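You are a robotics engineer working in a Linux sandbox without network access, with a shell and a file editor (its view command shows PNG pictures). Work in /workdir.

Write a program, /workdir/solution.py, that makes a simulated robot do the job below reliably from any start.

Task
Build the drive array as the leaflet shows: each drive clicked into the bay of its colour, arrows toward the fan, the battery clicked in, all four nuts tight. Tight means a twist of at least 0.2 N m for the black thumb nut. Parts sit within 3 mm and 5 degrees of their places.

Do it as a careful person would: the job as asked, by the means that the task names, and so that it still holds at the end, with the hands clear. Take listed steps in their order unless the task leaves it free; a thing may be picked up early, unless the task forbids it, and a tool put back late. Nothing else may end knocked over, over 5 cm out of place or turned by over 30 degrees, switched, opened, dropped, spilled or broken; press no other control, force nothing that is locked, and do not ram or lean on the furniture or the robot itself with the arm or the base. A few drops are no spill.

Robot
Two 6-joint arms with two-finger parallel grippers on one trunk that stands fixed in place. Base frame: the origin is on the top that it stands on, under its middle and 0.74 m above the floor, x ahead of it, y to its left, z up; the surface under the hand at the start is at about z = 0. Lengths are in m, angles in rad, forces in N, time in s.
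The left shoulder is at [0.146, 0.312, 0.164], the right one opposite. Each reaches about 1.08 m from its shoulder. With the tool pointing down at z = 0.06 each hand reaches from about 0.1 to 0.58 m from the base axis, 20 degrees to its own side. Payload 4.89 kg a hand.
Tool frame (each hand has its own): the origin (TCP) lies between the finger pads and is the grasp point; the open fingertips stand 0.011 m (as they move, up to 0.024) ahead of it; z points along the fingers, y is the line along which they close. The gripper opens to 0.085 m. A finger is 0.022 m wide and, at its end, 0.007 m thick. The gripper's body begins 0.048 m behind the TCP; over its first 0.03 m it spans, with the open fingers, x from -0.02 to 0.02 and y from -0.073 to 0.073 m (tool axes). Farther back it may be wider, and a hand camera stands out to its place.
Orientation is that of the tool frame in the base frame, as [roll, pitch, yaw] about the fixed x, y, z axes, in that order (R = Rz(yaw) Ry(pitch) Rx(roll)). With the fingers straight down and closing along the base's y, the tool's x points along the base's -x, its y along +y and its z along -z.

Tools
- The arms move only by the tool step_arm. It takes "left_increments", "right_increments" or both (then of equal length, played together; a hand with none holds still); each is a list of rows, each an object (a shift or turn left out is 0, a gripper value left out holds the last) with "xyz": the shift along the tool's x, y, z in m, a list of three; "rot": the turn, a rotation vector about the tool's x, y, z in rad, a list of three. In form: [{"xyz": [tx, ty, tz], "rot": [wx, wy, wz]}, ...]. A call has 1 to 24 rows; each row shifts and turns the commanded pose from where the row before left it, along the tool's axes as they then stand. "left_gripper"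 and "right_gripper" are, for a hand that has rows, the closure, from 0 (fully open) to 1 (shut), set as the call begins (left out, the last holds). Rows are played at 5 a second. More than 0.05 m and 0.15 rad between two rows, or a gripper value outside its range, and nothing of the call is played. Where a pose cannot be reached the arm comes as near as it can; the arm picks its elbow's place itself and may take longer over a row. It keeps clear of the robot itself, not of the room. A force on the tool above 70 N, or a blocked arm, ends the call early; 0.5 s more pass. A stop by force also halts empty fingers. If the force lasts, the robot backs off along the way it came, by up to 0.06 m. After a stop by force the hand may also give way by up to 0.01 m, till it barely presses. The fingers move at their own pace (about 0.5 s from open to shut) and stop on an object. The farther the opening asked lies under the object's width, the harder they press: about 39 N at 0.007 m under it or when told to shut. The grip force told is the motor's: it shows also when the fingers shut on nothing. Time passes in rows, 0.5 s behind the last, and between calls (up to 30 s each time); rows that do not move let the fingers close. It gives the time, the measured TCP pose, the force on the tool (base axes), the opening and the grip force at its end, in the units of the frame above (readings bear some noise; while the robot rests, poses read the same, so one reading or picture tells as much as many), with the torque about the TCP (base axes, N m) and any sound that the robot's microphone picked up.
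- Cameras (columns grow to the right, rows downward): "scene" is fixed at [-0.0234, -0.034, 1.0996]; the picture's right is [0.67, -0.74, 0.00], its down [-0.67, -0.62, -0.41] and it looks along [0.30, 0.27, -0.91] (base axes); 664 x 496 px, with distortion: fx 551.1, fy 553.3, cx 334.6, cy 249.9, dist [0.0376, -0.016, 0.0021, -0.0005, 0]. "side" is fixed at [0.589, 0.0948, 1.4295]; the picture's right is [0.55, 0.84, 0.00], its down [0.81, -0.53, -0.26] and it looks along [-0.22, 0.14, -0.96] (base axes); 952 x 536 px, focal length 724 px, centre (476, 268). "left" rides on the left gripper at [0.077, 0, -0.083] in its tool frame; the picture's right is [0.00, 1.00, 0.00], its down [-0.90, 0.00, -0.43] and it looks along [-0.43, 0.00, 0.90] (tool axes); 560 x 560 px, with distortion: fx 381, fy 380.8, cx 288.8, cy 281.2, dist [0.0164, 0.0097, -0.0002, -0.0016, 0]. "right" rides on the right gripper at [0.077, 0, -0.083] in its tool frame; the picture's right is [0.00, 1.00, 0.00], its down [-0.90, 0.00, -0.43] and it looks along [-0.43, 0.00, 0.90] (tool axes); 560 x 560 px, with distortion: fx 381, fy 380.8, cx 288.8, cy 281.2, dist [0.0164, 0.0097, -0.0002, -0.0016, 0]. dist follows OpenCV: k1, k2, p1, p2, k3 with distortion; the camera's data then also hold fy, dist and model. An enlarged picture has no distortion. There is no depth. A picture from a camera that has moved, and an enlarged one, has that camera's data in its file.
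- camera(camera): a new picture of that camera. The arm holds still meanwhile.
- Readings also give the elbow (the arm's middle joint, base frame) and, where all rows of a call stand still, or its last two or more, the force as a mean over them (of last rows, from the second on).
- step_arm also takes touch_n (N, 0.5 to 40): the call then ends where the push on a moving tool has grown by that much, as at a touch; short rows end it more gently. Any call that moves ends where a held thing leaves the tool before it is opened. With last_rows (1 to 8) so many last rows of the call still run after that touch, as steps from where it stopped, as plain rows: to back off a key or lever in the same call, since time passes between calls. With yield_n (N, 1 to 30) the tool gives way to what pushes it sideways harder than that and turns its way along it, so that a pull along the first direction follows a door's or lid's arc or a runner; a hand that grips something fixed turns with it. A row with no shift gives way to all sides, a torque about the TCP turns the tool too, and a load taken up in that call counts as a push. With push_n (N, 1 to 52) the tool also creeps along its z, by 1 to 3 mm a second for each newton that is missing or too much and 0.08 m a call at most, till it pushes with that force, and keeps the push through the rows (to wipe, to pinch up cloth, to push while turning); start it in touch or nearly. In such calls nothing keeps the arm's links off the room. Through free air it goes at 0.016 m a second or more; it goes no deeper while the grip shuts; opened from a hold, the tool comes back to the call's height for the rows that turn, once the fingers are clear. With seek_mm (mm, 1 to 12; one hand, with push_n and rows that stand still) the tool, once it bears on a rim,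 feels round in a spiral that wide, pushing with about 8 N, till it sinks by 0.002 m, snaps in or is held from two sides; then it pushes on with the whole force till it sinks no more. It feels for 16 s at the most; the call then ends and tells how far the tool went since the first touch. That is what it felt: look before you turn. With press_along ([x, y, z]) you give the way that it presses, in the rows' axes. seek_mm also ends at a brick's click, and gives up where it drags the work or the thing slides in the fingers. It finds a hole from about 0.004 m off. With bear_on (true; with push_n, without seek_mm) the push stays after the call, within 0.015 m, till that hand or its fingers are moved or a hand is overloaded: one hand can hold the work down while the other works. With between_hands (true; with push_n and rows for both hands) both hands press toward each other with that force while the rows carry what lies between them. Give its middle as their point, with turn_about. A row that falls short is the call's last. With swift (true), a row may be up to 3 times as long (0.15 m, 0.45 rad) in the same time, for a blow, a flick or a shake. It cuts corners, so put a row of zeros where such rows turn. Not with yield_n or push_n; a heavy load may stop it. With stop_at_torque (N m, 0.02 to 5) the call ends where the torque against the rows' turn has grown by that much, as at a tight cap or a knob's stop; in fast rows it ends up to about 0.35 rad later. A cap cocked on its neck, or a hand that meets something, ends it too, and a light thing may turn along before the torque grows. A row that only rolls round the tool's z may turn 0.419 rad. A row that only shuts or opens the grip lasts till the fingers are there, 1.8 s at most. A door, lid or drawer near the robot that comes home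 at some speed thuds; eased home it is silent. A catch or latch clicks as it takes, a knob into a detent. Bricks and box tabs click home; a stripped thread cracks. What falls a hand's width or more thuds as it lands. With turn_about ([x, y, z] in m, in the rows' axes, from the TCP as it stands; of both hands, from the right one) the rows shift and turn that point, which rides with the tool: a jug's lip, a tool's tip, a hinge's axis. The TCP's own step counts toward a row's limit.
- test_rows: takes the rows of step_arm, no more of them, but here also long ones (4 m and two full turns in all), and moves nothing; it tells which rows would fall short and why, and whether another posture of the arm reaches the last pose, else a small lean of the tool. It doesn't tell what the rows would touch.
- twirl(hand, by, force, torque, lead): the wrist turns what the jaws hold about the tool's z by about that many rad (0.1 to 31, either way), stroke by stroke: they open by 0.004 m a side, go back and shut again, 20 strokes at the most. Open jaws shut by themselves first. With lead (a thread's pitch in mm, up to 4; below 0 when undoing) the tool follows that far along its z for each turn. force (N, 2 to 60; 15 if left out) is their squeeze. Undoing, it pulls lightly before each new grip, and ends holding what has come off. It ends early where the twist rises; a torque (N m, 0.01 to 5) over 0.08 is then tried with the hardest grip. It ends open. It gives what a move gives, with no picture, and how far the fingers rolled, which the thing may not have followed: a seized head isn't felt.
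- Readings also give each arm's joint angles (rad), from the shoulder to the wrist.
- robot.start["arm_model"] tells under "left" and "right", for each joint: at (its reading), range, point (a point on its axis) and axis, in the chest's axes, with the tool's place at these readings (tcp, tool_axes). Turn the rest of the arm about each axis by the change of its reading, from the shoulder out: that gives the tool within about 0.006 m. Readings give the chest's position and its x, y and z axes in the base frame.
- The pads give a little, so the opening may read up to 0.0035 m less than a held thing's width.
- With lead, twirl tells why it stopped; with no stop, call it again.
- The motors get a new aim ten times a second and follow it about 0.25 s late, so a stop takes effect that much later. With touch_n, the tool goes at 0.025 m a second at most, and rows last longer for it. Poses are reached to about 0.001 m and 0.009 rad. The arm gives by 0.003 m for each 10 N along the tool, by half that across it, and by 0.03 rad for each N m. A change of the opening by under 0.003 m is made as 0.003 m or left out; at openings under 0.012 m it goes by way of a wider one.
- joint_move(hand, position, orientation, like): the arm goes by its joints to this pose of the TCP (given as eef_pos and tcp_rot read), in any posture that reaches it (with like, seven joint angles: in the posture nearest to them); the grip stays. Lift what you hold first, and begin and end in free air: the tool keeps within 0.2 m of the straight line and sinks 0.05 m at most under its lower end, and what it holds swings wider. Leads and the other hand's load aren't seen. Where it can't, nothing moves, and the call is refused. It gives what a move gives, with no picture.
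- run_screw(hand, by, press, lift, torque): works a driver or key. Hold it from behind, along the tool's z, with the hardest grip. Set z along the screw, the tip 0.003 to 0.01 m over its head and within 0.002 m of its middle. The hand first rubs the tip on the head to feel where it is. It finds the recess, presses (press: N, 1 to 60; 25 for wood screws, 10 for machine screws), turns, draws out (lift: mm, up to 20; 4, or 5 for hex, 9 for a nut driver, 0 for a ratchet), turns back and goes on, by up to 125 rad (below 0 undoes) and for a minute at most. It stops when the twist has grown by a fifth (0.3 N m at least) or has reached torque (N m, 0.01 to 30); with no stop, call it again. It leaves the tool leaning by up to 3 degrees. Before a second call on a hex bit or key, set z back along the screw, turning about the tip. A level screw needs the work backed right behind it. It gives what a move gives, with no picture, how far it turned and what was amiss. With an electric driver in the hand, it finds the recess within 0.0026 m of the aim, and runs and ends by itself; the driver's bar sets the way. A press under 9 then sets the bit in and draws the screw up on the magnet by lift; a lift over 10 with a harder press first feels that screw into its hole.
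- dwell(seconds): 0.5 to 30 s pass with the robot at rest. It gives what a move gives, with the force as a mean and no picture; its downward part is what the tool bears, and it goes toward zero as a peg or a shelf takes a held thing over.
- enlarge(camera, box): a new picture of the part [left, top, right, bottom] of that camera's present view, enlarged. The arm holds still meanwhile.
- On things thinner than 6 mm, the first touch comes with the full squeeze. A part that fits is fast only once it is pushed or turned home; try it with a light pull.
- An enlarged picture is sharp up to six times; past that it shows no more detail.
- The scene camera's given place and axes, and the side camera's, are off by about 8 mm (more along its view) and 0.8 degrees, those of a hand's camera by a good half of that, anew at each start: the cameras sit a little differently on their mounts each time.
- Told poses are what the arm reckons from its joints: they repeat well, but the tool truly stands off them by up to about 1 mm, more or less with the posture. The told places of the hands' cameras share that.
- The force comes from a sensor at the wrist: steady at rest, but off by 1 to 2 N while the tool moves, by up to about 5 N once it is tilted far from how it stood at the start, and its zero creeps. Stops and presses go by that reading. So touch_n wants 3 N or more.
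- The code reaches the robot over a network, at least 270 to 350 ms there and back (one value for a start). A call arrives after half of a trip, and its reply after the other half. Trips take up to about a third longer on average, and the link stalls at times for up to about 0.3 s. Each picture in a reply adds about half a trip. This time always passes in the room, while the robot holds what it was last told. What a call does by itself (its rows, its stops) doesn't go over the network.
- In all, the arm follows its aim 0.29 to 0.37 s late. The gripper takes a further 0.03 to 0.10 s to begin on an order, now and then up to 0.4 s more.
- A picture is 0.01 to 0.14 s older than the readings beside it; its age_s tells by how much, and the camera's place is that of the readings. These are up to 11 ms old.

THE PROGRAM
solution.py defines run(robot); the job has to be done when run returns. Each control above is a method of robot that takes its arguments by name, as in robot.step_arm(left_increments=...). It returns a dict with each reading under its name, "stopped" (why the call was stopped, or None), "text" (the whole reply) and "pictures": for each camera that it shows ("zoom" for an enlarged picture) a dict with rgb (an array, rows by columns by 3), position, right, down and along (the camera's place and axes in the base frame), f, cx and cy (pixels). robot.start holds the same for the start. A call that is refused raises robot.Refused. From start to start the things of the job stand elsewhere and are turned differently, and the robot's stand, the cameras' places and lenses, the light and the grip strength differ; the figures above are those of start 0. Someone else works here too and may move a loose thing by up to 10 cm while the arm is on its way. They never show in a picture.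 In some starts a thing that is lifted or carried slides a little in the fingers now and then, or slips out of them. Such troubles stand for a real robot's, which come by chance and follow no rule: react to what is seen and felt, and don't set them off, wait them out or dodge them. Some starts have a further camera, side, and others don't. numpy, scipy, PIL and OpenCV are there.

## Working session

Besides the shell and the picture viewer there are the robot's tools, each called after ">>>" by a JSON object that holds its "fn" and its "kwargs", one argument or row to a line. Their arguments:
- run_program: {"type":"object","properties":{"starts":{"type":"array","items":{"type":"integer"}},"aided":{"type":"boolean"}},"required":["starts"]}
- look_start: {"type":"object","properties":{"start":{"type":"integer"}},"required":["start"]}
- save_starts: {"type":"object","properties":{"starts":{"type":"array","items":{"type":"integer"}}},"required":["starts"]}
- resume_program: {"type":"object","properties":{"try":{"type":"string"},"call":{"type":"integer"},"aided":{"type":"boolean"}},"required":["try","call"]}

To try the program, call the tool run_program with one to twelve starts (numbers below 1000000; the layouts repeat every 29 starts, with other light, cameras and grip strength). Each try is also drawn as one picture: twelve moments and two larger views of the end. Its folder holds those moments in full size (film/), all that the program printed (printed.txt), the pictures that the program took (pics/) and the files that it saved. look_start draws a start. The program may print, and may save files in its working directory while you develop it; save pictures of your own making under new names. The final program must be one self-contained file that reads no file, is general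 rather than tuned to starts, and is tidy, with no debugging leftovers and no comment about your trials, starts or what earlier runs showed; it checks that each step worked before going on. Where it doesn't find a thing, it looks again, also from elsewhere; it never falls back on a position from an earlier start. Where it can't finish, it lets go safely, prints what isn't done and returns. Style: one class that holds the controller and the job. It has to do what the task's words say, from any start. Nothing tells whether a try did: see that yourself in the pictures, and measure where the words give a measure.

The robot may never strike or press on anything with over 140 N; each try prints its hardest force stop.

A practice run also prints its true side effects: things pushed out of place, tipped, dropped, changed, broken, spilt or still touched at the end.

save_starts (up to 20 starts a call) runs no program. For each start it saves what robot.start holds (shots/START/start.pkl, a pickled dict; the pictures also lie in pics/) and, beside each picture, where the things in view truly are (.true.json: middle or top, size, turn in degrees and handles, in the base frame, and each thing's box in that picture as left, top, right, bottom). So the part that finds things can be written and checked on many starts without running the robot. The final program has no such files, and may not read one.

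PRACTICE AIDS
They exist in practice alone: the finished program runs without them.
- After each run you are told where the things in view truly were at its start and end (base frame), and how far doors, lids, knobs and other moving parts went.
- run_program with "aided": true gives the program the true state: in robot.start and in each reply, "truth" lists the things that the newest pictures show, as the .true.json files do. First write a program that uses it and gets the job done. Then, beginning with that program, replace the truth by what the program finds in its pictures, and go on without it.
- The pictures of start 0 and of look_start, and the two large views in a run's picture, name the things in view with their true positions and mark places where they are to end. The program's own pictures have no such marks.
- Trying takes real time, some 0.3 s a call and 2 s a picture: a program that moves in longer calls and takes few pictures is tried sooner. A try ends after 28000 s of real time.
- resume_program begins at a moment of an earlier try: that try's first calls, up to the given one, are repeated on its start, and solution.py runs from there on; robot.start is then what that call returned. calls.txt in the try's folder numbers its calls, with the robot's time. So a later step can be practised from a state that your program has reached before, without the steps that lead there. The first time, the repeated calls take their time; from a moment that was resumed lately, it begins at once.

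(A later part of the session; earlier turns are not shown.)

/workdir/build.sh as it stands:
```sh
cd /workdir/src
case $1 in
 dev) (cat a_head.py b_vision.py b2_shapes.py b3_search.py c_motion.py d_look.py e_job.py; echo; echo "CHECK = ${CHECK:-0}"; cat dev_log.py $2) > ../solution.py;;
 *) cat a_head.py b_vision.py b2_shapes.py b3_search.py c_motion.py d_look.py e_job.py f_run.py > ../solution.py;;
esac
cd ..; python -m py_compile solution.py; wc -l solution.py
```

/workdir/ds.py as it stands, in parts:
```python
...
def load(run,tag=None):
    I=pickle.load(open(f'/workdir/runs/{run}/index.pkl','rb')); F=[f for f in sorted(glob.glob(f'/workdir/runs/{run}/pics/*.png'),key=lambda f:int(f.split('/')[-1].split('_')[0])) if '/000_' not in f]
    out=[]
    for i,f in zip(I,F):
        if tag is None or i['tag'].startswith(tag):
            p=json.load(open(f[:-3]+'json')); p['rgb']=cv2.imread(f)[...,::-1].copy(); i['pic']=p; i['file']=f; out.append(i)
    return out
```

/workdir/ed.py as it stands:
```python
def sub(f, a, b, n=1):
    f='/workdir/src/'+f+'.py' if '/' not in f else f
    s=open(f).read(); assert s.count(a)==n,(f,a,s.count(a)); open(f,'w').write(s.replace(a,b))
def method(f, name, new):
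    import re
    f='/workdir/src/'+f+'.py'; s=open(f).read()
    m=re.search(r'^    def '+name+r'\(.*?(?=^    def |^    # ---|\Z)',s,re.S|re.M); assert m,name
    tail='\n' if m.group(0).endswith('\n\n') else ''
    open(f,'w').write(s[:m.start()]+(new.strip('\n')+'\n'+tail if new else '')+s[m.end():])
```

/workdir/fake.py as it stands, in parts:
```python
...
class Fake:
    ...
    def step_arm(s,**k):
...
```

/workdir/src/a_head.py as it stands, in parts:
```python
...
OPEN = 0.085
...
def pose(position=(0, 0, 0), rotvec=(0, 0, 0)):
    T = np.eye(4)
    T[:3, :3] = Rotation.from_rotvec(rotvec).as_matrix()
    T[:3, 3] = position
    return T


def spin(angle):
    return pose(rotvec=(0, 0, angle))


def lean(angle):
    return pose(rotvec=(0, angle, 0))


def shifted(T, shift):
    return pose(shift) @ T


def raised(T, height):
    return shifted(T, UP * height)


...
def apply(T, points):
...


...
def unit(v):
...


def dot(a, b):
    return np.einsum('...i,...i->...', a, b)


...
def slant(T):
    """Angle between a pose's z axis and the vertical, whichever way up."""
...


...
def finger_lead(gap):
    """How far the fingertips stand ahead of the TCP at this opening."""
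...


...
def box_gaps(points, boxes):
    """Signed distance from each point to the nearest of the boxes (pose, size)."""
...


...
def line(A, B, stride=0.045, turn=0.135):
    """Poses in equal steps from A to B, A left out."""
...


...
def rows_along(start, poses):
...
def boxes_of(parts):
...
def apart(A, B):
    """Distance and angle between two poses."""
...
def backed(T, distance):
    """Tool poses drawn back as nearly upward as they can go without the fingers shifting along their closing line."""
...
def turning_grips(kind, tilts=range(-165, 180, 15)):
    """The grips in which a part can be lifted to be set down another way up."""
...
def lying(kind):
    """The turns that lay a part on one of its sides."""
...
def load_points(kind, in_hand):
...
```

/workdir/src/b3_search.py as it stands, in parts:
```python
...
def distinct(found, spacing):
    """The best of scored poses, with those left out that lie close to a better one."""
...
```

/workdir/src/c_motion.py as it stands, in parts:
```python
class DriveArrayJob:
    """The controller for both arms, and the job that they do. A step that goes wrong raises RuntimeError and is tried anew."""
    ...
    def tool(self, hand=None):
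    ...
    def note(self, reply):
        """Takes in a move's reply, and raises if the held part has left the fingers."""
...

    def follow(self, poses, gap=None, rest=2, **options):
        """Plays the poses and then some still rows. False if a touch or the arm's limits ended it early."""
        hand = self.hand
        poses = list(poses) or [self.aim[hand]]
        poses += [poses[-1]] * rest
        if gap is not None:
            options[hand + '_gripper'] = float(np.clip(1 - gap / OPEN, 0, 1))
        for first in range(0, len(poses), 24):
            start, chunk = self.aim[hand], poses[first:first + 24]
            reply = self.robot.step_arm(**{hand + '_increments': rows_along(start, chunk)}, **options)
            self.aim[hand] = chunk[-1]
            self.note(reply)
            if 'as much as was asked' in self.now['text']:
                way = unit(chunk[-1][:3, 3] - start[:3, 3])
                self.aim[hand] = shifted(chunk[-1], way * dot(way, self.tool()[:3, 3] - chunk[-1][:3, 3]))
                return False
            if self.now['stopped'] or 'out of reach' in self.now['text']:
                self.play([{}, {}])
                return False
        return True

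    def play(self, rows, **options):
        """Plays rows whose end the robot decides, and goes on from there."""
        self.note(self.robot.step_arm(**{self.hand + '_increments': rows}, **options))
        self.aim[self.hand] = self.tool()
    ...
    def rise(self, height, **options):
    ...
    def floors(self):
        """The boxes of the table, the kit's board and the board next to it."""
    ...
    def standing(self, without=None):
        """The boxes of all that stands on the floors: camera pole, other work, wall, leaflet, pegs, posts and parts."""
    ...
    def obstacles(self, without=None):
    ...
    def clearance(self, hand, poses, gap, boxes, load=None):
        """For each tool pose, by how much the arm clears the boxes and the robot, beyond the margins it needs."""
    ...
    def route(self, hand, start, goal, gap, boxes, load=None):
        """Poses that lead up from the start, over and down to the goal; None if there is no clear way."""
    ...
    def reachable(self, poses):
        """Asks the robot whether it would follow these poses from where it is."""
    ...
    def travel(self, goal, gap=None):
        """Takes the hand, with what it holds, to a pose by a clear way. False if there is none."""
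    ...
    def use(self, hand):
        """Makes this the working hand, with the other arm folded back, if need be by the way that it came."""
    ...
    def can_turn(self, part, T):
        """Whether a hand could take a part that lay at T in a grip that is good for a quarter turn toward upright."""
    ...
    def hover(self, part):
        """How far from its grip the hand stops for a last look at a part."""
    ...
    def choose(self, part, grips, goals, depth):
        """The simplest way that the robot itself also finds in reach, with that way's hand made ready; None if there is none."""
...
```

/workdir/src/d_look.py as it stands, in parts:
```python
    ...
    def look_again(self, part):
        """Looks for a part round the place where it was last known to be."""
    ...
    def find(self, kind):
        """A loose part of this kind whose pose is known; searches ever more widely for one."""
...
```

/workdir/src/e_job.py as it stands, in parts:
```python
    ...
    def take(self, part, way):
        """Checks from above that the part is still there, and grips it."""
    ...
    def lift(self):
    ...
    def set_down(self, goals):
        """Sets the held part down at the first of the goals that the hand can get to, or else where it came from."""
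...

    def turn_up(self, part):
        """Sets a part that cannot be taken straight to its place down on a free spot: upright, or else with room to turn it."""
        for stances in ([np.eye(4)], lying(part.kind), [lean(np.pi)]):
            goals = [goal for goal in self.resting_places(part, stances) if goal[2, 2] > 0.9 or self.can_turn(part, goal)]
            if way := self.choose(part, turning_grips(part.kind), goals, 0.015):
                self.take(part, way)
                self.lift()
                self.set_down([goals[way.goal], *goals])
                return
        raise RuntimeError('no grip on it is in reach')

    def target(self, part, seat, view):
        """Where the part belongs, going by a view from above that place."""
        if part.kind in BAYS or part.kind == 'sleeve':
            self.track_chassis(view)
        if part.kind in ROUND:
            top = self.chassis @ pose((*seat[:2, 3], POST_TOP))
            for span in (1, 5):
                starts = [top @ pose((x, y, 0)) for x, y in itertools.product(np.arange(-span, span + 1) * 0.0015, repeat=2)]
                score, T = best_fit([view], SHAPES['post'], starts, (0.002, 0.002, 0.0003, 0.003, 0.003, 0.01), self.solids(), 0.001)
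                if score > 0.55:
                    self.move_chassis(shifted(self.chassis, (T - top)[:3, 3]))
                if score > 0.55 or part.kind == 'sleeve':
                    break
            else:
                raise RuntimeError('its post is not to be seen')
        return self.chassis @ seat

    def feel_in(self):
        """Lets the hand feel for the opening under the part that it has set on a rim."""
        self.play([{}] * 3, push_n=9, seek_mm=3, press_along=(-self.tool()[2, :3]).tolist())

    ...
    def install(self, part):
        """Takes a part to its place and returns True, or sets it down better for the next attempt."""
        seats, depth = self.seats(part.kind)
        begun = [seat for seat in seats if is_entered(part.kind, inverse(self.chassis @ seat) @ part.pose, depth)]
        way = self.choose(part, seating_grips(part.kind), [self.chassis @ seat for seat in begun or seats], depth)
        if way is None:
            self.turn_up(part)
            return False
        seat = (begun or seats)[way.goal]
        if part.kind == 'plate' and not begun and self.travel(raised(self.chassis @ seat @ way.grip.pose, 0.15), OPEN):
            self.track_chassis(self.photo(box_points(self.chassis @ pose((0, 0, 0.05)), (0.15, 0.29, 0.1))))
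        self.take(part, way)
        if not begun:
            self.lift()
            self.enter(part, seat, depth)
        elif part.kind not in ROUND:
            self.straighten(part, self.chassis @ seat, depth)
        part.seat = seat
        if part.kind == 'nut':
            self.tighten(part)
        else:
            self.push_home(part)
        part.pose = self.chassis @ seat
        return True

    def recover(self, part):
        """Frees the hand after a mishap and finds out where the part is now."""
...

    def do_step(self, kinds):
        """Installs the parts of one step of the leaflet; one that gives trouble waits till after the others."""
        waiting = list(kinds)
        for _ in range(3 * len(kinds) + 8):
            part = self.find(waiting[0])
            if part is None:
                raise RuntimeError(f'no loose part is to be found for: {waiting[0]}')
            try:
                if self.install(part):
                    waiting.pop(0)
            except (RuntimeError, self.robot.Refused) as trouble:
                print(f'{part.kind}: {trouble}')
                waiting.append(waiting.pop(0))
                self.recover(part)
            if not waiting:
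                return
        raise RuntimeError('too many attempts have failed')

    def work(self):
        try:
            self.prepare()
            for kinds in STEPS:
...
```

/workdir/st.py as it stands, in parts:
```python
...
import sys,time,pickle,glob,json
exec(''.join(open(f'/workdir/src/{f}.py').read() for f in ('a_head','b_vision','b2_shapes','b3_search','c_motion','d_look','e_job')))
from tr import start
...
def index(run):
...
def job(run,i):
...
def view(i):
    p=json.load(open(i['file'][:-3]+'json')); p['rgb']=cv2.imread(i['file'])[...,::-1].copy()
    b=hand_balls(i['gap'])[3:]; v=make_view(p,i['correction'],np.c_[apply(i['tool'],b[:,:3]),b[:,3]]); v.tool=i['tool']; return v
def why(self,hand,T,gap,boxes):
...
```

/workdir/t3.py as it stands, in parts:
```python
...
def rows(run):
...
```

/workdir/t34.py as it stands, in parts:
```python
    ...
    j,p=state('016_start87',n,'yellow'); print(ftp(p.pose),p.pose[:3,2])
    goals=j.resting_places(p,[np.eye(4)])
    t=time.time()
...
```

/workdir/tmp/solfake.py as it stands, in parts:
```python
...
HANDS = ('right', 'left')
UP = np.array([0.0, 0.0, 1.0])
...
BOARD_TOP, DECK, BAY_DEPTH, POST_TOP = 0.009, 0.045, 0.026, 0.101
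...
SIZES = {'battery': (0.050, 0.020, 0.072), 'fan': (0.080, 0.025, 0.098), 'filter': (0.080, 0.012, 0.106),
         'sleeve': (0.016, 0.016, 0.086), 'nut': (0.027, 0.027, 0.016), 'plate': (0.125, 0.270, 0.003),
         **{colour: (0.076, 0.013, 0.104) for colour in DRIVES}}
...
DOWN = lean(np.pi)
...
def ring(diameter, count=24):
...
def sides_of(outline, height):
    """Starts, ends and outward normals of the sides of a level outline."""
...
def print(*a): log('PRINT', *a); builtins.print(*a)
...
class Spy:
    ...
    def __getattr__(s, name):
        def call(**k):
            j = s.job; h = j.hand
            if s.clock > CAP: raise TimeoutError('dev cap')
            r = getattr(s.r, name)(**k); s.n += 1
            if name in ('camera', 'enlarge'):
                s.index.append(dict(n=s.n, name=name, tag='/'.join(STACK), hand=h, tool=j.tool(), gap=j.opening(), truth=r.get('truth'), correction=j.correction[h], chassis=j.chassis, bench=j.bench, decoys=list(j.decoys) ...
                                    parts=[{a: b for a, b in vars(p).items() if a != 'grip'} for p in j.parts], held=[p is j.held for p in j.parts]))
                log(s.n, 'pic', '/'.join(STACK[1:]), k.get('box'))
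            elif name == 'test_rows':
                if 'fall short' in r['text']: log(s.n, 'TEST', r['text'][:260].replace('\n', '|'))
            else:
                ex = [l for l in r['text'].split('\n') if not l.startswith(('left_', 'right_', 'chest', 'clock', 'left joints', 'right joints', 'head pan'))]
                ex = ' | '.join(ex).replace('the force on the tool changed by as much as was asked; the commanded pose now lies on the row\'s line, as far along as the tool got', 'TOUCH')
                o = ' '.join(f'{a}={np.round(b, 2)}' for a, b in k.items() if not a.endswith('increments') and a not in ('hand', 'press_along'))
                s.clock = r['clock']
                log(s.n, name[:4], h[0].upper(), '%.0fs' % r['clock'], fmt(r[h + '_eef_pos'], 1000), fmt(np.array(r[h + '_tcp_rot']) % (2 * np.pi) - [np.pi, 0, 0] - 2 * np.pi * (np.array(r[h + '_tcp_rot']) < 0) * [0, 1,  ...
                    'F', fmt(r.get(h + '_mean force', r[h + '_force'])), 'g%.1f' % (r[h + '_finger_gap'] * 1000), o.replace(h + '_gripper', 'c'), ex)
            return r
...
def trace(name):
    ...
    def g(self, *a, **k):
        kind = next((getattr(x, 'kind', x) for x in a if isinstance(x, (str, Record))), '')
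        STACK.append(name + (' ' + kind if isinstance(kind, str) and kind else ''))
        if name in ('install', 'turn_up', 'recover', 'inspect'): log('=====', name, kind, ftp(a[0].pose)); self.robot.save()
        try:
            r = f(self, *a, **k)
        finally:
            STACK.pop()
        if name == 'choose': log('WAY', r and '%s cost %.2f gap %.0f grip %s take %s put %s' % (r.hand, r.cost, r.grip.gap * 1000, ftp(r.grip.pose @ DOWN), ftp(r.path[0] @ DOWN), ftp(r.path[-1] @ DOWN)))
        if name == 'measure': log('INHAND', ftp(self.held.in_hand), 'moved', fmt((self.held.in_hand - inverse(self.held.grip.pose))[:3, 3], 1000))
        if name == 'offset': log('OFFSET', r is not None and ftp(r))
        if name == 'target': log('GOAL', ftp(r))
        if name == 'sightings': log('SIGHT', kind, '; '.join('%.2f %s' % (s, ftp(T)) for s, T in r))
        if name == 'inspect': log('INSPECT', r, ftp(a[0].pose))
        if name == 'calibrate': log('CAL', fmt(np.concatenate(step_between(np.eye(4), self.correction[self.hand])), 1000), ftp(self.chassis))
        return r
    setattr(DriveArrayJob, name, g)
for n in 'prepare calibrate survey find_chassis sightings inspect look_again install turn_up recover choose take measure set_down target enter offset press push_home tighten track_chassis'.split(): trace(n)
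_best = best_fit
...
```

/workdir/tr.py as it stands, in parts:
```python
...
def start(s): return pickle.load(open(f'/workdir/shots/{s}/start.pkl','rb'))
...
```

```bash
cd /workdir; export OMP_NUM_THREADS=1; cat > e7.py <<'EOF'
from ed import *
method('c_motion','resting_places','''
    def crowd(self, part):
        """The boxes that a loose part should keep away from: what stands, what may be a nut, and the arms' feet."""
        doubts = boxes_of(other for other in self.parts + self.decoys if other is not part and other.kind == 'nut')
        return self.standing(part) + doubts + [(pose(arm.base), (0.4, 0.4, 1)) for arm in self.arms.values()]

    def resting_places(self, part, stances):
        """Poses in which a part may be set down on a free, flat spot."""
        spots = [(x, y, 0) for x in (-0.13, -0.17) for y in np.arange(-0.28, 0.1, 0.02)]
        spots = apply(self.bench, spots + [(x, y, BOARD_TOP) for x in (0.125, 0.15) for y in np.arange(-0.12, 0.29, 0.02)])
        crowd = self.crowd(part)
        best = distinct([(min(free, 0.07) - 0.02 * np.linalg.norm(spot - part.pose[:3, 3]), pose(spot))
                         for free, spot in zip(box_gaps(spots + 0.01 * UP, crowd), spots) if free > 0.024], 0.06)
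        places = [raised(spot, np.abs(stance[2, :3] @ SIZES[part.kind]) / 2 + 0.002) @ spin(yaw) @ stance
                  for _, spot in best[:5] for stance in stances for yaw in np.arange(8) * np.pi / 4]
        return [T for T in places if box_gaps(load_points(part.kind, T), crowd).min() > 0.01 and
                box_gaps(load_points(part.kind, T), self.floors()).min() > 0]
''')
method('e_job','turn_up','''
    def turn_up(self, part):
        """Sets a part that cannot be taken straight to its place down on a free spot: upright, or else with room to turn it."""
        for stances in ([np.eye(4)], lying(part.kind), [lean(np.pi)]):
            goals = [goal for goal in self.resting_places(part, stances) if goal[2, 2] > 0.9 or self.can_turn(part, goal)]
            if way := self.choose(part, turning_grips(part.kind), goals, 0.015):
                self.take(part, way)
                self.lift()
                self.set_down([goals[way.goal], *goals])
                return True
        return False

    def drag(self, part):
        """Draws a lying part that no grip can reach toward free space, under the shut fingertips."""
        plumb = part.pose[:3, 3] + np.linspace(0.08, 0, 81)[:, None] * UP
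        top = plumb[np.argmax(box_gaps(plumb, boxes_of([part])) <= 0)]
        points, crowd, boxes = load_points(part.kind, part.pose), self.crowd(part), self.obstacles(part)
        shifts = sorted(sides_of(ring(0.1, 16), 0)[0], key=lambda shift: -box_gaps(points + shift * [[[0.3]], [[0.6]], [[1]]], crowd).min(1).sum())
        tips = np.array([pose(top) @ spin(yaw) @ DOWN @ lean(tilt) @ pose((0, 0, -finger_lead(0)))
                         for tilt in (0, 0.35, -0.35, 0.6, -0.6) for yaw in np.arange(8) * np.pi / 4])
        for shift, hand in itertools.product(shifts[:5], HANDS):
            spare = self.clearance(hand, [*tips, *shifted(tips, shift), *raised(tips, 0.03)], 0, boxes).reshape(3, -1).min(0)
            for tip in tips[spare > 0][:4]:
                self.use(hand)
                if self.travel(raised(tip, 0.03), 0) and not self.rise(-0.04, stride=0.003, touch_n=3.5):
                    self.play(rows_along(self.aim[hand], line(self.aim[hand], shifted(self.aim[hand], shift), 0.004)), push_n=4)
                    self.rise(0.05)
                    self.look_again(part)
                    return True
        return False
''')
sub('e_job','''        if way is None:
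            self.turn_up(part)
            return False
''','''        if way is None:
            if self.turn_up(part) or ((part.kind in ('nut', 'plate') or slant(part.pose) > 0.3) and self.drag(part)):
                return False
            raise RuntimeError('no grip on it is in reach')
''')
method('e_job','do_step','''
    def do_step(self, kinds):
        """Installs the parts of one step of the leaflet; one that keeps giving trouble waits till after the others."""
        waiting, mishaps = list(kinds), 0
        for _ in range(3 * len(kinds) + 12):
            part = self.find(waiting[0])
            if part is None:
                raise RuntimeError(f'no loose part is to be found for: {waiting[0]}')
            try:
                if self.install(part):
                    waiting, mishaps = waiting[1:], 0
            except (RuntimeError, self.robot.Refused) as trouble:
                print(f'{part.kind}: {trouble}')
                self.recover(part)
                mishaps += 1
                if mishaps % 3 == 0:
                    waiting.append(waiting.pop(0))
            if not waiting:
                return
        raise RuntimeError('too many attempts have failed')
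''')
sub('dev_log',"'prepare calibrate","'drag prepare calibrate")
sub('dev_log',"if name in ('install', 'turn_up',","if name in ('drag', 'install', 'turn_up',")
EOF
python e7.py
cat > mkres.py <<'EOF'
# python mkres.py RUN n  -> src/dev_resume.py : carries on from picture call n of that run
exec(open('st.py').read())
import base64
run,n=sys.argv[1],int(sys.argv[2]); I=index(run); i=[i for i in I if i['n']==n][0]; j=job(run,i)
s0=pickle.load(open(f'/workdir/shots/{int(run.split("start")[1])}/start.pkl','rb')) if glob.glob(f'/workdir/shots/{int(run.split("start")[1])}/start.pkl') else None
assert s0, 'save_starts first'
j0=DriveArrayJob(Record(start=s0)); cor={h:[k['correction'] for k in I if k['hand']==h and k['n']<=n][-1] for h in HANDS}
for h in HANDS:
    later=[k['correction'] for k in I if k['hand']==h]; cor[h]=later[-1] if not np.allclose(later[-1],np.eye(4)) else cor[h]
P=[{k:(v.tolist() if isinstance(v,np.ndarray) else v if not isinstance(v,np.generic) else v.item()) for k,v in vars(p).items() if k in('kind','pose','seat','support','sure')} for p in j.parts]
state=dict(hand=i['hand'],chassis=i['chassis'].tolist(),bench=i['bench'].tolist(),parts=P,cor={h:cor[h].tolist() for h in HANDS},mount={h:j0.mount[h].tolist() for h in HANDS},aim={h:i['aim'][h].tolist() for h in HANDS},
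  lens={h:{k:float(j0.lens[h][k]) for k in('f','cx','cy')} for h in HANDS},arms={h:{k:np.array(v).tolist() for k,v in vars(j0.arms[h]).items()} for h in HANDS})
open('src/dev_resume.py','w').write('\nSTATE = '+repr(state)+'''
def _rinit(self, robot):
    S=STATE; A=lambda d:{h:np.array(d[h]) for h in HANDS}
    self.robot=robot; self.hand=S['hand']; self.arms={h:Record(**{k:np.array(v) for k,v in S['arms'][h].items()}) for h in HANDS}
    self.now=robot.r.step_arm(**{self.hand+'_increments':[{}]}); robot.clock=0
    self.aim,self.mount,self.correction=A(S['aim']),A(S['mount']),A(S['cor']); self.lens={h:dict(S['lens'][h],rgb=np.zeros((560,560,3))) for h in HANDS}
    self.bench,self.chassis=np.array(S['bench']),np.array(S['chassis']); self.unseen=-1
    self.parts=[Record(**{k:np.array(v) if isinstance(v,list) else v for k,v in p.items()}) for p in S['parts']]
    self.decoys,self.shunned,self.trail,self.held,self.heard=[],[],[],None,''
DriveArrayJob.__init__=_rinit
DriveArrayJob.prepare=lambda self:None
'''+(sys.argv[3] if len(sys.argv)>3 else ''))
EOF
grep -nE "=====|WAY|PRINT|DROP|pic" runs/016_start85/log.txt | cut -c1-150 | sed -n '/DROP/,$p' | head -40; sed -n '200,215p' runs/016_start85/calls.txt | cut -c1-120
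```

```text
153:DROP blue [236.0 103.1 221.4] y-0.1 t0.2 [('blue drive', [0.1, 0.01, 0.011], 0.0, 92)]
154:PRINT blue: TEST DROP
155:===== recover blue [236.0 103.1 221.4] y-0.1 t0.2
158:156 pic look_again blue [0, 0, 560, 560]
160:159 pic look_again blue [0, 0, 560, 560]
162:162 pic look_again blue [0, 0, 560, 560]
164:===== install green [239.8 391.2 61.1] y-0.1 t0.9
165:WAY right cost 0.28 gap 25 grip [0.0 -0.0 53.5] y180.0 t0.0 take [239.7 390.4 114.6] y179.9 t0.9 put [227.5 97.9 124.5] y-179.9 t0.0
167:167 pic take green [128, 136, 420, 428]
176:176 pic enter green/measure [52, 110, 495, 554]
185:181 pic enter green/measure [55, 113, 496, 553]
196:188 pic enter green/measure [57, 114, 497, 553]
207:195 pic push_home green/offset green [33, 40, 524, 531]
211:===== inspect blue [100.6 10.0 10.5] y-148.7 t91.1
213:198 pic  [148, 76, 411, 339]
215:201 pic  [149, 88, 405, 343]
217:204 pic  [156, 84, 419, 347]
219:===== install blue [100.7 10.7 10.5] y-148.3 t92.7
220:WAY None
221:===== turn_up blue [100.7 10.7 10.5] y-148.3 t92.7
222:WAY None
223:WAY None
224:WAY None
225:PRINT blue: no grip on it is in reach
226:===== recover blue [100.7 10.7 10.5] y-148.3 t92.7
228:===== inspect blue [100.7 10.7 10.5] y-148.3 t92.7
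230:208 pic inspect blue [157, 84, 421, 348]
232:211 pic inspect blue [150, 88, 404, 343]
234:214 pic inspect blue [146, 76, 409, 339]
236:===== install blue [100.6 10.7 10.4] y-148.4 t92.7
237:WAY None
238:===== turn_up blue [100.6 10.7 10.4] y-148.4 t92.7
239:WAY None
240:WAY None
241:WAY None
242:PRINT blue: no grip on it is in reach
243:===== recover blue [100.6 10.7 10.4] y-148.4 t92.7
245:===== inspect blue [100.6 10.7 10.4] y-148.4 t92.7
247:218 pic inspect blue [147, 75, 410, 338]
249:221 pic inspect blue [150, 87, 404, 342]
200 332.4 s step_arm
201 332.7 s enlarge
202 333.3 s test_rows
203 337.4 s step_arm
204 337.7 s enlarge
205 341.7 s step_arm
206 342.1 s test_rows
207 344.0 s step_arm
208 344.3 s enlarge
209 344.9 s test_rows
210 349.0 s step_arm
211 349.3 s enlarge
212 349.8 s test_rows
213 353.9 s step_arm
214 354.2 s enlarge
215 358.7 s step_arm
```

>>> {"fn": "save_starts", "kwargs": {
  "starts": [85,86,83,97,87,104,107]
}}

```text
shots/85: start.pkl, pics/000_scene.true.json, pics/000_right.true.json, pics/000_left.true.json, pics/000_side.true.json
shots/86: start.pkl, pics/000_scene.true.json, pics/000_right.true.json, pics/000_left.true.json, pics/000_side.true.json
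shots/83: start.pkl, pics/000_scene.true.json, pics/000_right.true.json, pics/000_left.true.json, pics/000_side.true.json
shots/97: start.pkl, pics/000_scene.true.json, pics/000_right.true.json, pics/000_left.true.json, pics/000_side.true.json
shots/87: start.pkl, pics/000_scene.true.json, pics/000_right.true.json, pics/000_left.true.json, pics/000_side.true.json
shots/104: start.pkl, pics/000_scene.true.json, pics/000_right.true.json, pics/000_left.true.json, pics/000_side.true.json
shots/107: start.pkl, pics/000_scene.true.json, pics/000_right.true.json, pics/000_left.true.json, pics/000_side.true.json
```

```bash
cd /workdir; export OMP_NUM_THREADS=1; python mkres.py 016_start85 204 "DriveArrayJob.work=lambda self: self.do_step(('blue',)); CAP=800" && bash build.sh dev dev_resume.py; ls runs | tail -3
```

```text
1755 solution.py
016_start91
016_start95
016_start97
```

>>> {"fn": "resume_program", "kwargs": {
  "try": "016_start85",
  "call": 204,
  "aided": true
}}

```text
start 85: the program ran to its end; ended at 804 s after 165 calls; force stops 0; side effects: none; picture: runs/018_start85/film.png
truly, at the start (base frame, m): black fan cassette middle [0.375, -0.105, 0.058], turned -90.0 degrees; white dust filter middle [0.375, -0.165, 0.062], turned -90.0 degrees; silver top plate middle [0.378, 0.09, 0.029], turned -90.0 degrees; silver sleeve middle [0.195, -0.1, 0.052], turned -90.0 degrees; silver sleeve middle [0.195, -0.155, 0.052], turned -90.0 degrees; silver sleeve middle [0.26, -0.1, 0.052], turned -90.0 degrees; silver sleeve middle [0.26, -0.155, 0.052], turned -90.0 degrees; red drive middle [0.24, 0.35, 0.061], turned -90.0 degrees; yellow drive middle [0.24, 0.27, 0.061], turned -90.0 degrees; green drive middle [0.24, 0.39,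 0.061], turned -90.0 degrees; blue drive middle [0.24, 0.31, 0.061], turned -90.0 degrees; orange battery middle [0.328, 0.313, 0.045], turned -43.0 degrees; black thumb nut middle [0.013, -0.258, 0.008], turned -18.0 degrees; black thumb nut middle [0.02, -0.119, 0.008], turned 57.0 degrees; black thumb nut middle [0.081, -0.076, 0.008], turned -14.0 degrees; black thumb nut middle [0.292, -0.261, 0.01], turned -51.0 degrees
truly, at the end (base frame, m): black fan cassette middle [0.375, -0.105, 0.058], turned -90.0 degrees; white dust filter middle [0.375, -0.165, 0.062], turned -90.0 degrees; silver top plate middle [0.378, 0.09, 0.029], turned -90.0 degrees; silver sleeve middle [0.195, -0.1, 0.052], turned -90.0 degrees; silver sleeve middle [0.195, -0.155, 0.052], turned -90.0 degrees; silver sleeve middle [0.26, -0.1, 0.052], turned -90.0 degrees; silver sleeve middle [0.26, -0.155, 0.052], turned -90.0 degrees; red drive middle [0.24, 0.35, 0.061], turned -90.0 degrees; yellow drive middle [0.228, 0.131, 0.071], turned -90.0 degrees; green drive middle [0.228, 0.098, 0.071], turned -90.0 degrees; blue drive middle [0.1, 0.01, 0.011], turned 0.0 degrees; orange battery middle [0.228, 0.2, 0.055], turned -90.0 degrees; black thumb nut middle [0.013, -0.258, 0.008], turned -18.0 degrees; black thumb nut middle [0.02, -0.119, 0.008], turned 57.0 degrees; black thumb nut middle [0.081, -0.076, 0.008], turned -14.0 degrees; black thumb nut middle [0.292, -0.261, 0.01], turned -51.0 degrees
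blue: no grip on it is in reach
CAP
```

```bash
cd /workdir; cut -c1-210 runs/018_start85/log.txt | head -90
```

```text
===== inspect blue [100.6 10.0 10.5] y-148.7 t91.1
2 step R 341s [77.3 10.7 214.9] [0.2 2.6 173.0] F [0.4 -0.4 0.1] g85.3 c=0.0 
3 pic  [156, 84, 419, 347]
5 step R 346s [98.7 -15.0 214.9] [-0.5 2.9 -95.5] F [0.0 -0.1 -0.1] g85.3 c=0.0 
6 pic  [149, 89, 404, 343]
8 step R 351s [122.2 6.9 215.3] [0.2 3.2 -3.7] F [0.1 -0.7 -0.4] g85.3 c=0.0 
9 pic  [149, 76, 411, 339]
INSPECT True [100.6 10.6 10.6] y31.8 t92.8
===== install blue [100.6 10.6 10.6] y31.8 t92.8
WAY None
===== turn_up blue [100.6 10.6 10.6] y31.8 t92.8
WAY None
WAY None
WAY None
===== drag blue [100.6 10.6 10.6] y31.8 t92.8
11 step R 363s [100.0 8.6 92.2] [0.0 -0.5 -180.0] F [0.4 -0.4 0.1] g0.0 c=1.0 
12 step R 365s [100.1 8.8 71.9] [-0.0 -0.5 -179.8] F [0.3 -0.0 0.1] g0.0 c=1.0 
13 step R 369s [99.9 8.4 59.2] [-0.0 -0.5 -179.8] F [0.3 -0.2 0.5] g0.0 touch_n=3.5 
15 step R 372s [99.7 8.3 98.6] [-0.2 -0.3 -134.9] F [0.1 -0.3 -0.4] g0.0 c=1.0 
16 step R 376s [99.5 8.7 58.3] [-0.2 -0.3 -134.9] F [0.1 -0.2 0.4] g0.0 touch_n=3.5 
18 step R 380s [99.8 8.5 98.1] [-0.4 0.0 -90.0] F [0.4 -0.4 -0.4] g0.0 c=1.0 
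19 step R 384s [99.7 8.8 57.7] [-0.4 0.0 -90.1] F [0.1 -0.2 0.2] g0.0 touch_n=3.5 
21 step R 389s [100.2 8.6 97.5] [-0.2 0.3 0.0] F [0.1 0.1 0.0] g0.0 c=1.0 
22 step R 393s [100.0 8.8 57.6] [-0.2 0.3 0.0] F [0.2 -0.1 0.5] g0.0 touch_n=3.5 
24 step R 399s [24.9 -253.2 722.7] [-0.4 -0.3 -128.6] F [-0.4 -0.7 0.0] g0.0  
26 step L 405s [101.5 11.0 69.4] [-0.4 -0.2 -179.8] F [-0.1 0.1 0.0] g0.0 c=1.0 
27 step L 409s [101.4 11.2 55.6] [-0.5 -0.2 -179.8] F [0.3 0.1 1.0] g0.0 touch_n=3.5 
29 step L 413s [101.3 11.1 95.3] [-0.5 0.2 -135.1] F [0.2 -0.1 0.4] g0.0 c=1.0 
30 step L 417s [101.2 11.2 54.8] [-0.5 0.2 -134.6] F [0.7 0.1 0.5] g0.0 touch_n=3.5 
32 step L 420s [101.2 11.0 95.4] [0.0 0.7 -89.6] F [0.5 0.5 -0.4] g0.0 c=1.0 
33 step L 424s [101.1 11.6 54.8] [0.0 0.7 -89.6] F [0.0 -0.2 0.2] g0.0 touch_n=3.5 
35 step L 430s [101.2 11.0 87.5] [-0.2 -0.5 100.5] F [0.8 -0.4 -0.1] g0.0 c=1.0 
36 step L 434s [101.0 10.6 96.2] [0.6 0.1 0.3] F [-0.2 0.3 -0.2] g0.0 c=1.0 
37 step L 438s [101.4 11.0 54.8] [0.6 0.1 0.3] F [0.3 0.4 -0.1] g0.0 touch_n=3.5 
39 step L 445s [22.2 244.7 722.1] [-0.2 -0.8 128.9] F [-0.2 1.0 0.2] g0.0  
41 step R 450s [100.3 9.0 97.4] [0.0 -0.5 -179.9] F [0.1 -0.0 -0.1] g0.0 c=1.0 
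42 step R 454s [100.4 8.9 58.2] [0.0 -0.5 -179.9] F [-0.1 -0.5 0.4] g0.0 touch_n=3.5 
44 step R 458s [100.1 8.9 97.8] [-0.3 -0.4 -135.2] F [-0.1 -0.2 -0.6] g0.0 c=1.0 
45 step R 462s [100.2 9.0 57.6] [-0.3 -0.4 -135.2] F [-0.2 0.0 0.3] g0.0 touch_n=3.5 
47 step R 465s [100.1 8.8 97.4] [-0.4 0.0 -90.1] F [-0.3 -0.2 -0.3] g0.0 c=1.0 
48 step R 470s [100.1 9.2 56.8] [-0.4 0.0 -90.1] F [-0.2 -0.2 0.5] g0.0 touch_n=3.5 
50 step R 476s [99.9 8.6 94.7] [0.2 0.0 104.9] F [-0.3 -0.3 -0.4] g0.0 c=1.0 
51 step R 478s [100.0 8.7 95.8] [0.2 0.0 90.2] F [-0.2 0.0 -0.3] g0.0 c=1.0 
52 step R 482s [100.0 9.0 55.4] [0.2 0.0 90.2] F [-0.1 -0.2 0.5] g0.0 touch_n=3.5 
54 step R 488s [25.1 -252.9 720.9] [-0.0 -0.3 -128.8] F [-0.4 -0.9 0.1] g0.0  
56 step L 493s [101.1 11.0 95.4] [-0.4 -0.2 -179.7] F [0.1 0.4 -0.6] g0.0 c=1.0 
57 step L 497s [101.0 11.2 55.7] [-0.4 -0.2 -179.7] F [0.0 0.6 0.7] g0.0 touch_n=3.5 
59 step L 501s [101.2 10.9 96.2] [-0.5 0.2 -134.5] F [0.2 -0.0 -0.2] g0.0 c=1.0 
60 step L 505s [100.8 11.3 55.8] [-0.6 0.2 -134.5] F [0.4 -0.4 0.5] g0.0 touch_n=3.5 
62 step L 508s [101.6 10.8 95.3] [0.2 0.6 -89.7] F [0.2 0.3 0.5] g0.0 c=1.0 
63 step L 513s [101.6 11.2 55.1] [0.2 0.6 -89.7] F [0.6 0.7 0.3] g0.0 touch_n=3.5 
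65 step L 519s [101.2 11.0 92.4] [0.1 -0.6 105.3] F [0.9 0.5 -0.3] g0.0 c=1.0 
66 step L 520s [101.2 11.0 94.4] [0.2 -0.6 90.2] F [0.1 0.1 0.1] g0.0 c=1.0 
67 step L 525s [101.0 11.0 53.2] [0.2 -0.6 90.2] F [0.8 -0.1 -0.2] g0.0 touch_n=3.5 
69 step L 531s [22.0 244.9 720.6] [-0.5 -0.7 129.0] F [-0.0 1.2 0.3] g0.0  
71 step R 536s [100.0 8.4 95.4] [0.2 -0.3 -179.9] F [0.0 0.2 -0.3] g0.0 c=1.0 
72 step R 540s [99.9 8.6 58.0] [0.2 -0.3 -179.9] F [0.2 -0.2 0.5] g0.0 touch_n=3.5 
74 step R 544s [99.9 8.3 97.9] [-0.1 -0.2 -135.3] F [-0.1 -0.1 -0.7] g0.0 c=1.0 
75 step R 548s [99.5 9.0 57.7] [-0.1 -0.2 -135.3] F [0.0 -0.1 0.1] g0.0 touch_n=3.5 
77 step R 554s [100.3 9.2 132.3] [0.2 0.4 22.6] F [-0.2 -0.5 -0.8] g0.0 c=1.0 
78 step R 557s [99.9 8.5 97.8] [0.2 0.4 44.9] F [0.1 0.2 -0.2] g0.0 c=1.0 
79 step R 561s [100.0 8.7 57.3] [0.2 0.4 44.9] F [-0.0 -0.1 0.2] g0.0 touch_n=3.5 
81 step R 567s [100.5 8.5 109.4] [-0.3 -0.1 -109.4] F [0.0 -0.1 0.1] g0.0 c=1.0 
82 step R 572s [100.0 8.7 96.3] [0.3 -0.3 135.1] F [-0.1 -0.1 0.0] g0.0 c=1.0 
83 step R 576s [100.2 9.1 55.8] [0.3 -0.3 135.2] F [-0.1 -0.1 0.1] g0.0 touch_n=3.5 
85 step R 582s [26.1 -253.4 721.0] [-0.1 -0.4 -128.4] F [-0.7 -1.0 -0.0] g0.0  
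87 step L 587s [100.9 11.3 93.2] [-0.8 -0.2 -179.5] F [-0.3 0.0 -0.2] g0.0 c=1.0 
88 step L 591s [100.8 11.2 56.4] [-0.8 -0.2 -179.5] F [0.0 0.3 -0.1] g0.0 touch_n=3.5 
90 step L 595s [101.1 10.4 96.6] [-0.6 0.2 -134.8] F [0.4 0.2 0.3] g0.0 c=1.0 
91 step L 599s [100.8 10.7 55.9] [-0.6 0.2 -134.8] F [0.3 -0.3 -0.1] g0.0 touch_n=3.5 
93 step L 605s [100.7 10.8 93.9] [0.5 -0.5 60.1] F [0.0 -0.4 -0.2] g0.0 c=1.0 
94 step L 607s [100.8 10.1 94.8] [0.6 -0.5 45.5] F [0.1 0.5 0.1] g0.0 c=1.0 
95 step L 611s [100.5 11.3 55.3] [0.6 -0.5 45.5] F [0.6 -0.1 -0.1] g0.0 touch_n=3.5 
97 step L 616s [100.8 10.8 95.5] [-0.3 -0.5 135.3] F [0.2 0.5 -0.5] g0.0 c=1.0 
98 step L 620s [100.7 10.9 54.5] [-0.3 -0.5 135.3] F [0.4 0.1 0.3] g0.0 touch_n=3.5 
100 step L 626s [22.2 244.3 722.0] [-0.5 -0.6 128.7] F [-0.5 0.8 0.4] g0.0  
102 step R 632s [100.5 8.6 95.8] [-0.2 -0.5 -179.7] F [-0.2 -0.2 -0.2] g0.0 c=1.0 
103 step R 636s [100.6 8.8 56.8] [-0.2 -0.5 -179.7] F [-0.1 -0.5 0.3] g0.0 touch_n=3.5 
105 step R 639s [100.1 8.6 96.9] [-0.1 -0.2 -135.1] F [-0.1 -0.5 -0.6] g0.0 c=1.0 
106 step R 644s [100.1 8.8 56.3] [-0.1 -0.2 -135.1] F [-0.1 -0.4 0.3] g0.0 touch_n=3.5 
108 step R 647s [100.6 8.6 95.7] [-0.3 0.1 -90.0] F [-0.1 -0.5 -0.2] g0.0 c=1.0 
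109 step R 651s [99.9 8.6 55.9] [-0.3 0.1 -90.0] F [-0.1 -0.5 0.4] g0.0 touch_n=3.5 
111 step R 657s [100.6 8.5 94.7] [0.5 0.3 45.2] F [-0.3 -0.5 0.6] g0.0 c=1.0 
112 step R 658s [100.6 8.4 94.6] [0.5 0.3 45.1] F [-0.2 -0.5 0.4] g0.0 c=1.0 
113 step R 663s [100.2 8.8 54.0] [0.5 0.3 45.1] F [0.1 -0.4 0.4] g0.0 touch_n=3.5 
115 step R 669s [49.4 -222.7 708.3] [-0.4 0.0 -120.8] F [0.6 0.0 0.2] g0.0  
116 step R 670s [26.7 -253.6 719.3] [-0.5 -0.3 -128.2] F [-0.1 -0.8 0.1] g0.0  
118 step L 676s [100.8 10.4 94.2] [-0.7 -0.2 -179.6] F [0.6 -0.2 -0.6] g0.0 c=1.0 
119 step L 680s [100.7 10.4 58.3] [-0.7 -0.2 -179.6] F [0.3 0.4 0.7] g0.0 touch_n=3.5 
121 step L 684s [100.9 10.3 97.9] [-0.5 0.2 -134.8] F [0.7 0.5 -0.1] g0.0 c=1.0 
```

```bash
cd /workdir; export OMP_NUM_THREADS=1; python mkres.py 016_start85 204 "
def work(self):
    tip=pose((.1,.009,.071))@spin(0)@DOWN
    log(self.travel(tip,0))
    log(self.robot.r.test_rows(right_increments=rows_along(self.aim['right'],line(self.aim['right'],raised(self.aim['right'],-.03),.005)))['text'])
    log(self.rise(-0.04, stride=0.003, touch_n=3.5)); log(self.now['text'], self.now['stopped'])
    log(self.rise(-0.02, stride=0.003, touch_n=3.5)); log(self.now['text'], self.now['stopped'])
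    self.rise(.05)
DriveArrayJob.work=work" && bash build.sh dev dev_resume.py
```

```text
1763 solution.py
```

>>> {"fn": "resume_program", "kwargs": {
  "try": "016_start85",
  "call": 204
}}

```text
start 85: the program ran to its end; ended at 351 s after 7 calls; force stops 0; side effects: none; picture: runs/019_start85/film.png
truly, at the start (base frame, m): black fan cassette middle [0.375, -0.105, 0.058], turned -90.0 degrees; white dust filter middle [0.375, -0.165, 0.062], turned -90.0 degrees; silver top plate middle [0.378, 0.09, 0.029], turned -90.0 degrees; silver sleeve middle [0.195, -0.1, 0.052], turned -90.0 degrees; silver sleeve middle [0.195, -0.155, 0.052], turned -90.0 degrees; silver sleeve middle [0.26, -0.1, 0.052], turned -90.0 degrees; silver sleeve middle [0.26, -0.155, 0.052], turned -90.0 degrees; red drive middle [0.24, 0.35, 0.061], turned -90.0 degrees; yellow drive middle [0.24, 0.27, 0.061], turned -90.0 degrees; green drive middle [0.24, 0.39, 0.061], turned -90.0 degrees; blue drive middle [0.24, 0.31, 0.061], turned -90.0 degrees; orange battery middle [0.328, 0.313, 0.045], turned -43.0 degrees; black thumb nut middle [0.013, -0.258, 0.008], turned -18.0 degrees; black thumb nut middle [0.02, -0.119, 0.008], turned 57.0 degrees; black thumb nut middle [0.081, -0.076, 0.008], turned -14.0 degrees; black thumb nut middle [0.292, -0.261, 0.01], turned -51.0 degrees
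truly, at the end (base frame, m): black fan cassette middle [0.375, -0.105, 0.058], turned -90.0 degrees; white dust filter middle [0.375, -0.165, 0.062], turned -90.0 degrees; silver top plate middle [0.378, 0.09, 0.029], turned -90.0 degrees; silver sleeve middle [0.195, -0.1, 0.052], turned -90.0 degrees; silver sleeve middle [0.195, -0.155, 0.052], turned -90.0 degrees; silver sleeve middle [0.26, -0.1, 0.052], turned -90.0 degrees; silver sleeve middle [0.26, -0.155, 0.052], turned -90.0 degrees; red drive middle [0.24, 0.35, 0.061], turned -90.0 degrees; yellow drive middle [0.228, 0.131, 0.071], turned -90.0 degrees; green drive middle [0.228, 0.098, 0.071], turned -90.0 degrees; blue drive middle [0.1, 0.01, 0.011], turned 0.0 degrees; orange battery middle [0.228, 0.2, 0.055], turned -90.0 degrees; black thumb nut middle [0.013, -0.258, 0.008], turned -18.0 degrees; black thumb nut middle [0.02, -0.119, 0.008], turned 57.0 degrees; black thumb nut middle [0.081, -0.076, 0.008], turned -14.0 degrees; black thumb nut middle [0.292, -0.261, 0.01], turned -51.0 degrees
```

```bash
cd /workdir; ls -d runs/01[89]*; cut -c1-400 runs/019_start85/log.txt | grep -vE "^(left|chest)"
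```

```text
runs/018_start85
runs/019_start85
2 step R 342s [98.0 6.6 72.0] [0.2 -0.2 179.7] F [0.5 -0.2 -0.2] g0.0 c=1.0 
True
right hand would fall short: row 3, 4, 5, 6 (row 3: the arm would meet the robot's body; short by 0.005 m and 0.0 rad; no clear posture reaches the last pose from here; it does with the tool turned by [-0.262, 0.0, 0.0] rad about the base axes)
3 step R 347s [98.1 6.6 63.3] [0.2 -0.2 179.7] F [0.0 -0.2 0.2] g0.0 touch_n=3.5 
True
clock: 346.9
right_eef_pos: [0.0981, 0.0066, 0.0633]
right_tcp_rot: [-3.138, -0.004, 3.136]
right_force: [-0.1, -0.5, 0.6]
right_mean force: [0.04, -0.22, 0.21]
right_torque: [0.07, -0.01, 0.01]
right_finger_gap: 0.0
right_grip_force: 20.4
right_joint angles: [1.162, 0.084, 0.0, 2.29, 2.368, 1.569, 1.168]
right_elbow: [0.068, -0.3849, 0.588]
right joints allow a turn about the tool's z of: [1.745, 0.0]
4 step R 350s [98.1 6.6 63.3] [0.2 -0.2 179.7] F [0.1 -0.2 0.2] g0.0 touch_n=3.5 
True
clock: 349.5
right_eef_pos: [0.0981, 0.0066, 0.0633]
right_tcp_rot: [-3.138, -0.004, 3.136]
right_force: [0.2, -0.2, 0.3]
right_mean force: [0.06, -0.25, 0.24]
right_torque: [0.04, 0.02, 0.0]
right_finger_gap: 0.0
right_grip_force: 20.6
right_joint angles: [1.162, 0.084, 0.0, 2.29, 2.368, 1.569, 1.168]
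right_elbow: [0.068, -0.3849, 0.588]
right joints allow a turn about the tool's z of: [1.745, 0.0]
5 step R 351s [99.1 6.5 113.3] [0.2 -0.2 179.7] F [0.3 -0.7 -0.5] g0.0  
cpu 0.422712538 clock 351.2
```

```bash
cd /workdir; export OMP_NUM_THREADS=1; cat > e8.py <<'EOF'
from ed import *
method('c_motion','follow','''
    def follow(self, poses, gap=None, rest=2, **options):
        """Plays the poses and then some still rows. False if a touch or the arm's limits ended it early."""
        hand = self.hand
        poses = list(poses) or [self.aim[hand]]
        poses += [poses[-1]] * rest
        if gap is not None:
            options[hand + '_gripper'] = float(np.clip(1 - gap / OPEN, 0, 1))
        for first in range(0, len(poses), 24):
            start, chunk = self.aim[hand], poses[first:first + 24]
            reply = self.robot.step_arm(**{hand + '_increments': rows_along(start, chunk)}, **options)
            self.aim[hand] = chunk[-1]
            self.note(reply)
            if 'as much as was asked' in self.now['text']:
                way = unit(chunk[-1][:3, 3] - start[:3, 3])
                self.aim[hand] = shifted(chunk[-1], way * dot(way, self.tool()[:3, 3] - chunk[-1][:3, 3]))
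                return False
            give = 0.005 + 0.0004 * np.linalg.norm(self.now[hand + '_force'])
            short = rest and first + 24 >= len(poses) and apart(self.tool(), chunk[-1])[0] > give
            if short or self.now['stopped'] or 'out of reach' in self.now['text']:
                self.play([{}, {}])
                return False
        return True
''')
method('c_motion','choose','''
    def in_reach(self, hand, start, gap, poses):
        """Makes the hand ready, and tells whether the robot itself finds that it gets to the start and on through the poses."""
        self.use(hand)
        approach = self.route(hand, self.aim[hand], start, gap, self.obstacles())
        return approach is not None and self.reachable(approach + poses[:1]) and self.reachable(approach[::3] + poses)

    def choose(self, part, grips, goals, depth):
        """The simplest way that is in reach, with its hand made ready; None if there is none."""
        ways = itertools.islice(self.ways(part, grips, goals, depth), 12)
        return next((way for way in ways if self.in_reach(way.hand, backed(way.path[0], self.hover(part)), way.grip.gap, way.path)), None)
''')
method('e_job','drag','''
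    def drag(self, part):
        """Draws a lying part that no grip can reach toward free space, under the shut fingertips."""
        plumb = part.pose[:3, 3] + np.linspace(0.08, 0, 81)[:, None] * UP
        top = plumb[np.argmax(box_gaps(plumb, boxes_of([part])) <= 0)]
        points, crowd, boxes = load_points(part.kind, part.pose), self.crowd(part), self.obstacles(part)
        shifts = sorted(sides_of(ring(0.1, 16), 0)[0], key=lambda shift: -box_gaps(points + shift * [[[0.3]], [[0.6]], [[1]]], crowd).min(1).sum())
        tips = np.array([pose(top) @ spin(yaw) @ DOWN @ lean(tilt) @ pose((0, 0, -finger_lead(0)))
                         for tilt in (0, 0.35, -0.35, 0.6, -0.6) for yaw in np.arange(8) * np.pi / 4])
        for hand, shift in itertools.product(sorted(HANDS, key=lambda hand: hand != self.hand), shifts[:3]):
            spare = self.clearance(hand, [*tips, *shifted(tips, shift), *raised(tips, 0.03)], 0, boxes).reshape(3, -1).min(0)
            for tip in tips[spare > 0][:12]:
                if self.in_reach(hand, raised(tip, 0.03), 0, [tip, shifted(tip, shift)]) and self.travel(raised(tip, 0.03), 0):
                    self.rise(-0.036, stride=0.003, touch_n=3.5)
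                    self.play(rows_along(self.aim[hand], line(self.aim[hand], shifted(self.aim[hand], shift), 0.004)), push_n=4)
                    self.rise(0.05)
                    self.look_again(part)
                    return True
        return False
''')
sub('dev_log',"ex = ' | '.join(ex)","ex = ' | '.join(ex + ['OFF %.0f' % (1000 * apart(j.tool(), j.aim[h])[0])] * int(apart(j.tool(), j.aim[h])[0] > 0.004))")
EOF
python e8.py; python mkres.py 016_start85 204 "DriveArrayJob.work=lambda self: self.do_step(('blue',)); CAP=700" && bash build.sh dev dev_resume.py
```

```text
1759 solution.py
```

>>> {"fn": "resume_program", "kwargs": {
  "try": "016_start85",
  "call": 204,
  "aided": true
}}

```text
start 85: the program ran to its end; ended at 701 s after 175 calls; force stops 0; side effects: array blue is still touched; picture: runs/020_start85/film.png
truly, at the start (base frame, m): black fan cassette middle [0.375, -0.105, 0.058], turned -90.0 degrees; white dust filter middle [0.375, -0.165, 0.062], turned -90.0 degrees; silver top plate middle [0.378, 0.09, 0.029], turned -90.0 degrees; silver sleeve middle [0.195, -0.1, 0.052], turned -90.0 degrees; silver sleeve middle [0.195, -0.155, 0.052], turned -90.0 degrees; silver sleeve middle [0.26, -0.1, 0.052], turned -90.0 degrees; silver sleeve middle [0.26, -0.155, 0.052], turned -90.0 degrees; red drive middle [0.24, 0.35, 0.061], turned -90.0 degrees; yellow drive middle [0.24, 0.27, 0.061], turned -90.0 degrees; green drive middle [0.24, 0.39, 0.061], turned -90.0 degrees; blue drive middle [0.24, 0.31, 0.061], turned -90.0 degrees; orange battery middle [0.328, 0.313, 0.045], turned -43.0 degrees; black thumb nut middle [0.013, -0.258, 0.008], turned -18.0 degrees; black thumb nut middle [0.02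, -0.119, 0.008], turned 57.0 degrees; black thumb nut middle [0.081, -0.076, 0.008], turned -14.0 degrees; black thumb nut middle [0.292, -0.261, 0.01], turned -51.0 degrees
truly, at the end (base frame, m): black fan cassette middle [0.375, -0.105, 0.058], turned -90.0 degrees; white dust filter middle [0.375, -0.165, 0.062], turned -90.0 degrees; silver top plate middle [0.378, 0.09, 0.029], turned -90.0 degrees; silver sleeve middle [0.195, -0.1, 0.052], turned -90.0 degrees; silver sleeve middle [0.195, -0.155, 0.052], turned -90.0 degrees; silver sleeve middle [0.26, -0.1, 0.052], turned -90.0 degrees; silver sleeve middle [0.26, -0.155, 0.052], turned -90.0 degrees; red drive middle [0.24, 0.35, 0.061], turned -90.0 degrees; yellow drive middle [0.228, 0.131, 0.071], turned -90.0 degrees; green drive middle [0.228, 0.098, 0.071], turned -90.0 degrees; blue drive middle [0.378, 0.368, 0.097], turned -1.0 degrees; orange battery middle [0.228, 0.2, 0.055], turned -90.0 degrees; black thumb nut middle [0.013, -0.258, 0.008], turned -18.0 degrees; black thumb nut middle [0.02, -0.119, 0.008], turned 57.0 degrees; black thumb nut middle [0.081, -0.076, 0.008], turned -14.0 degrees; black thumb nut middle [0.292, -0.261, 0.01], turned -51.0 degrees
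CAP
```

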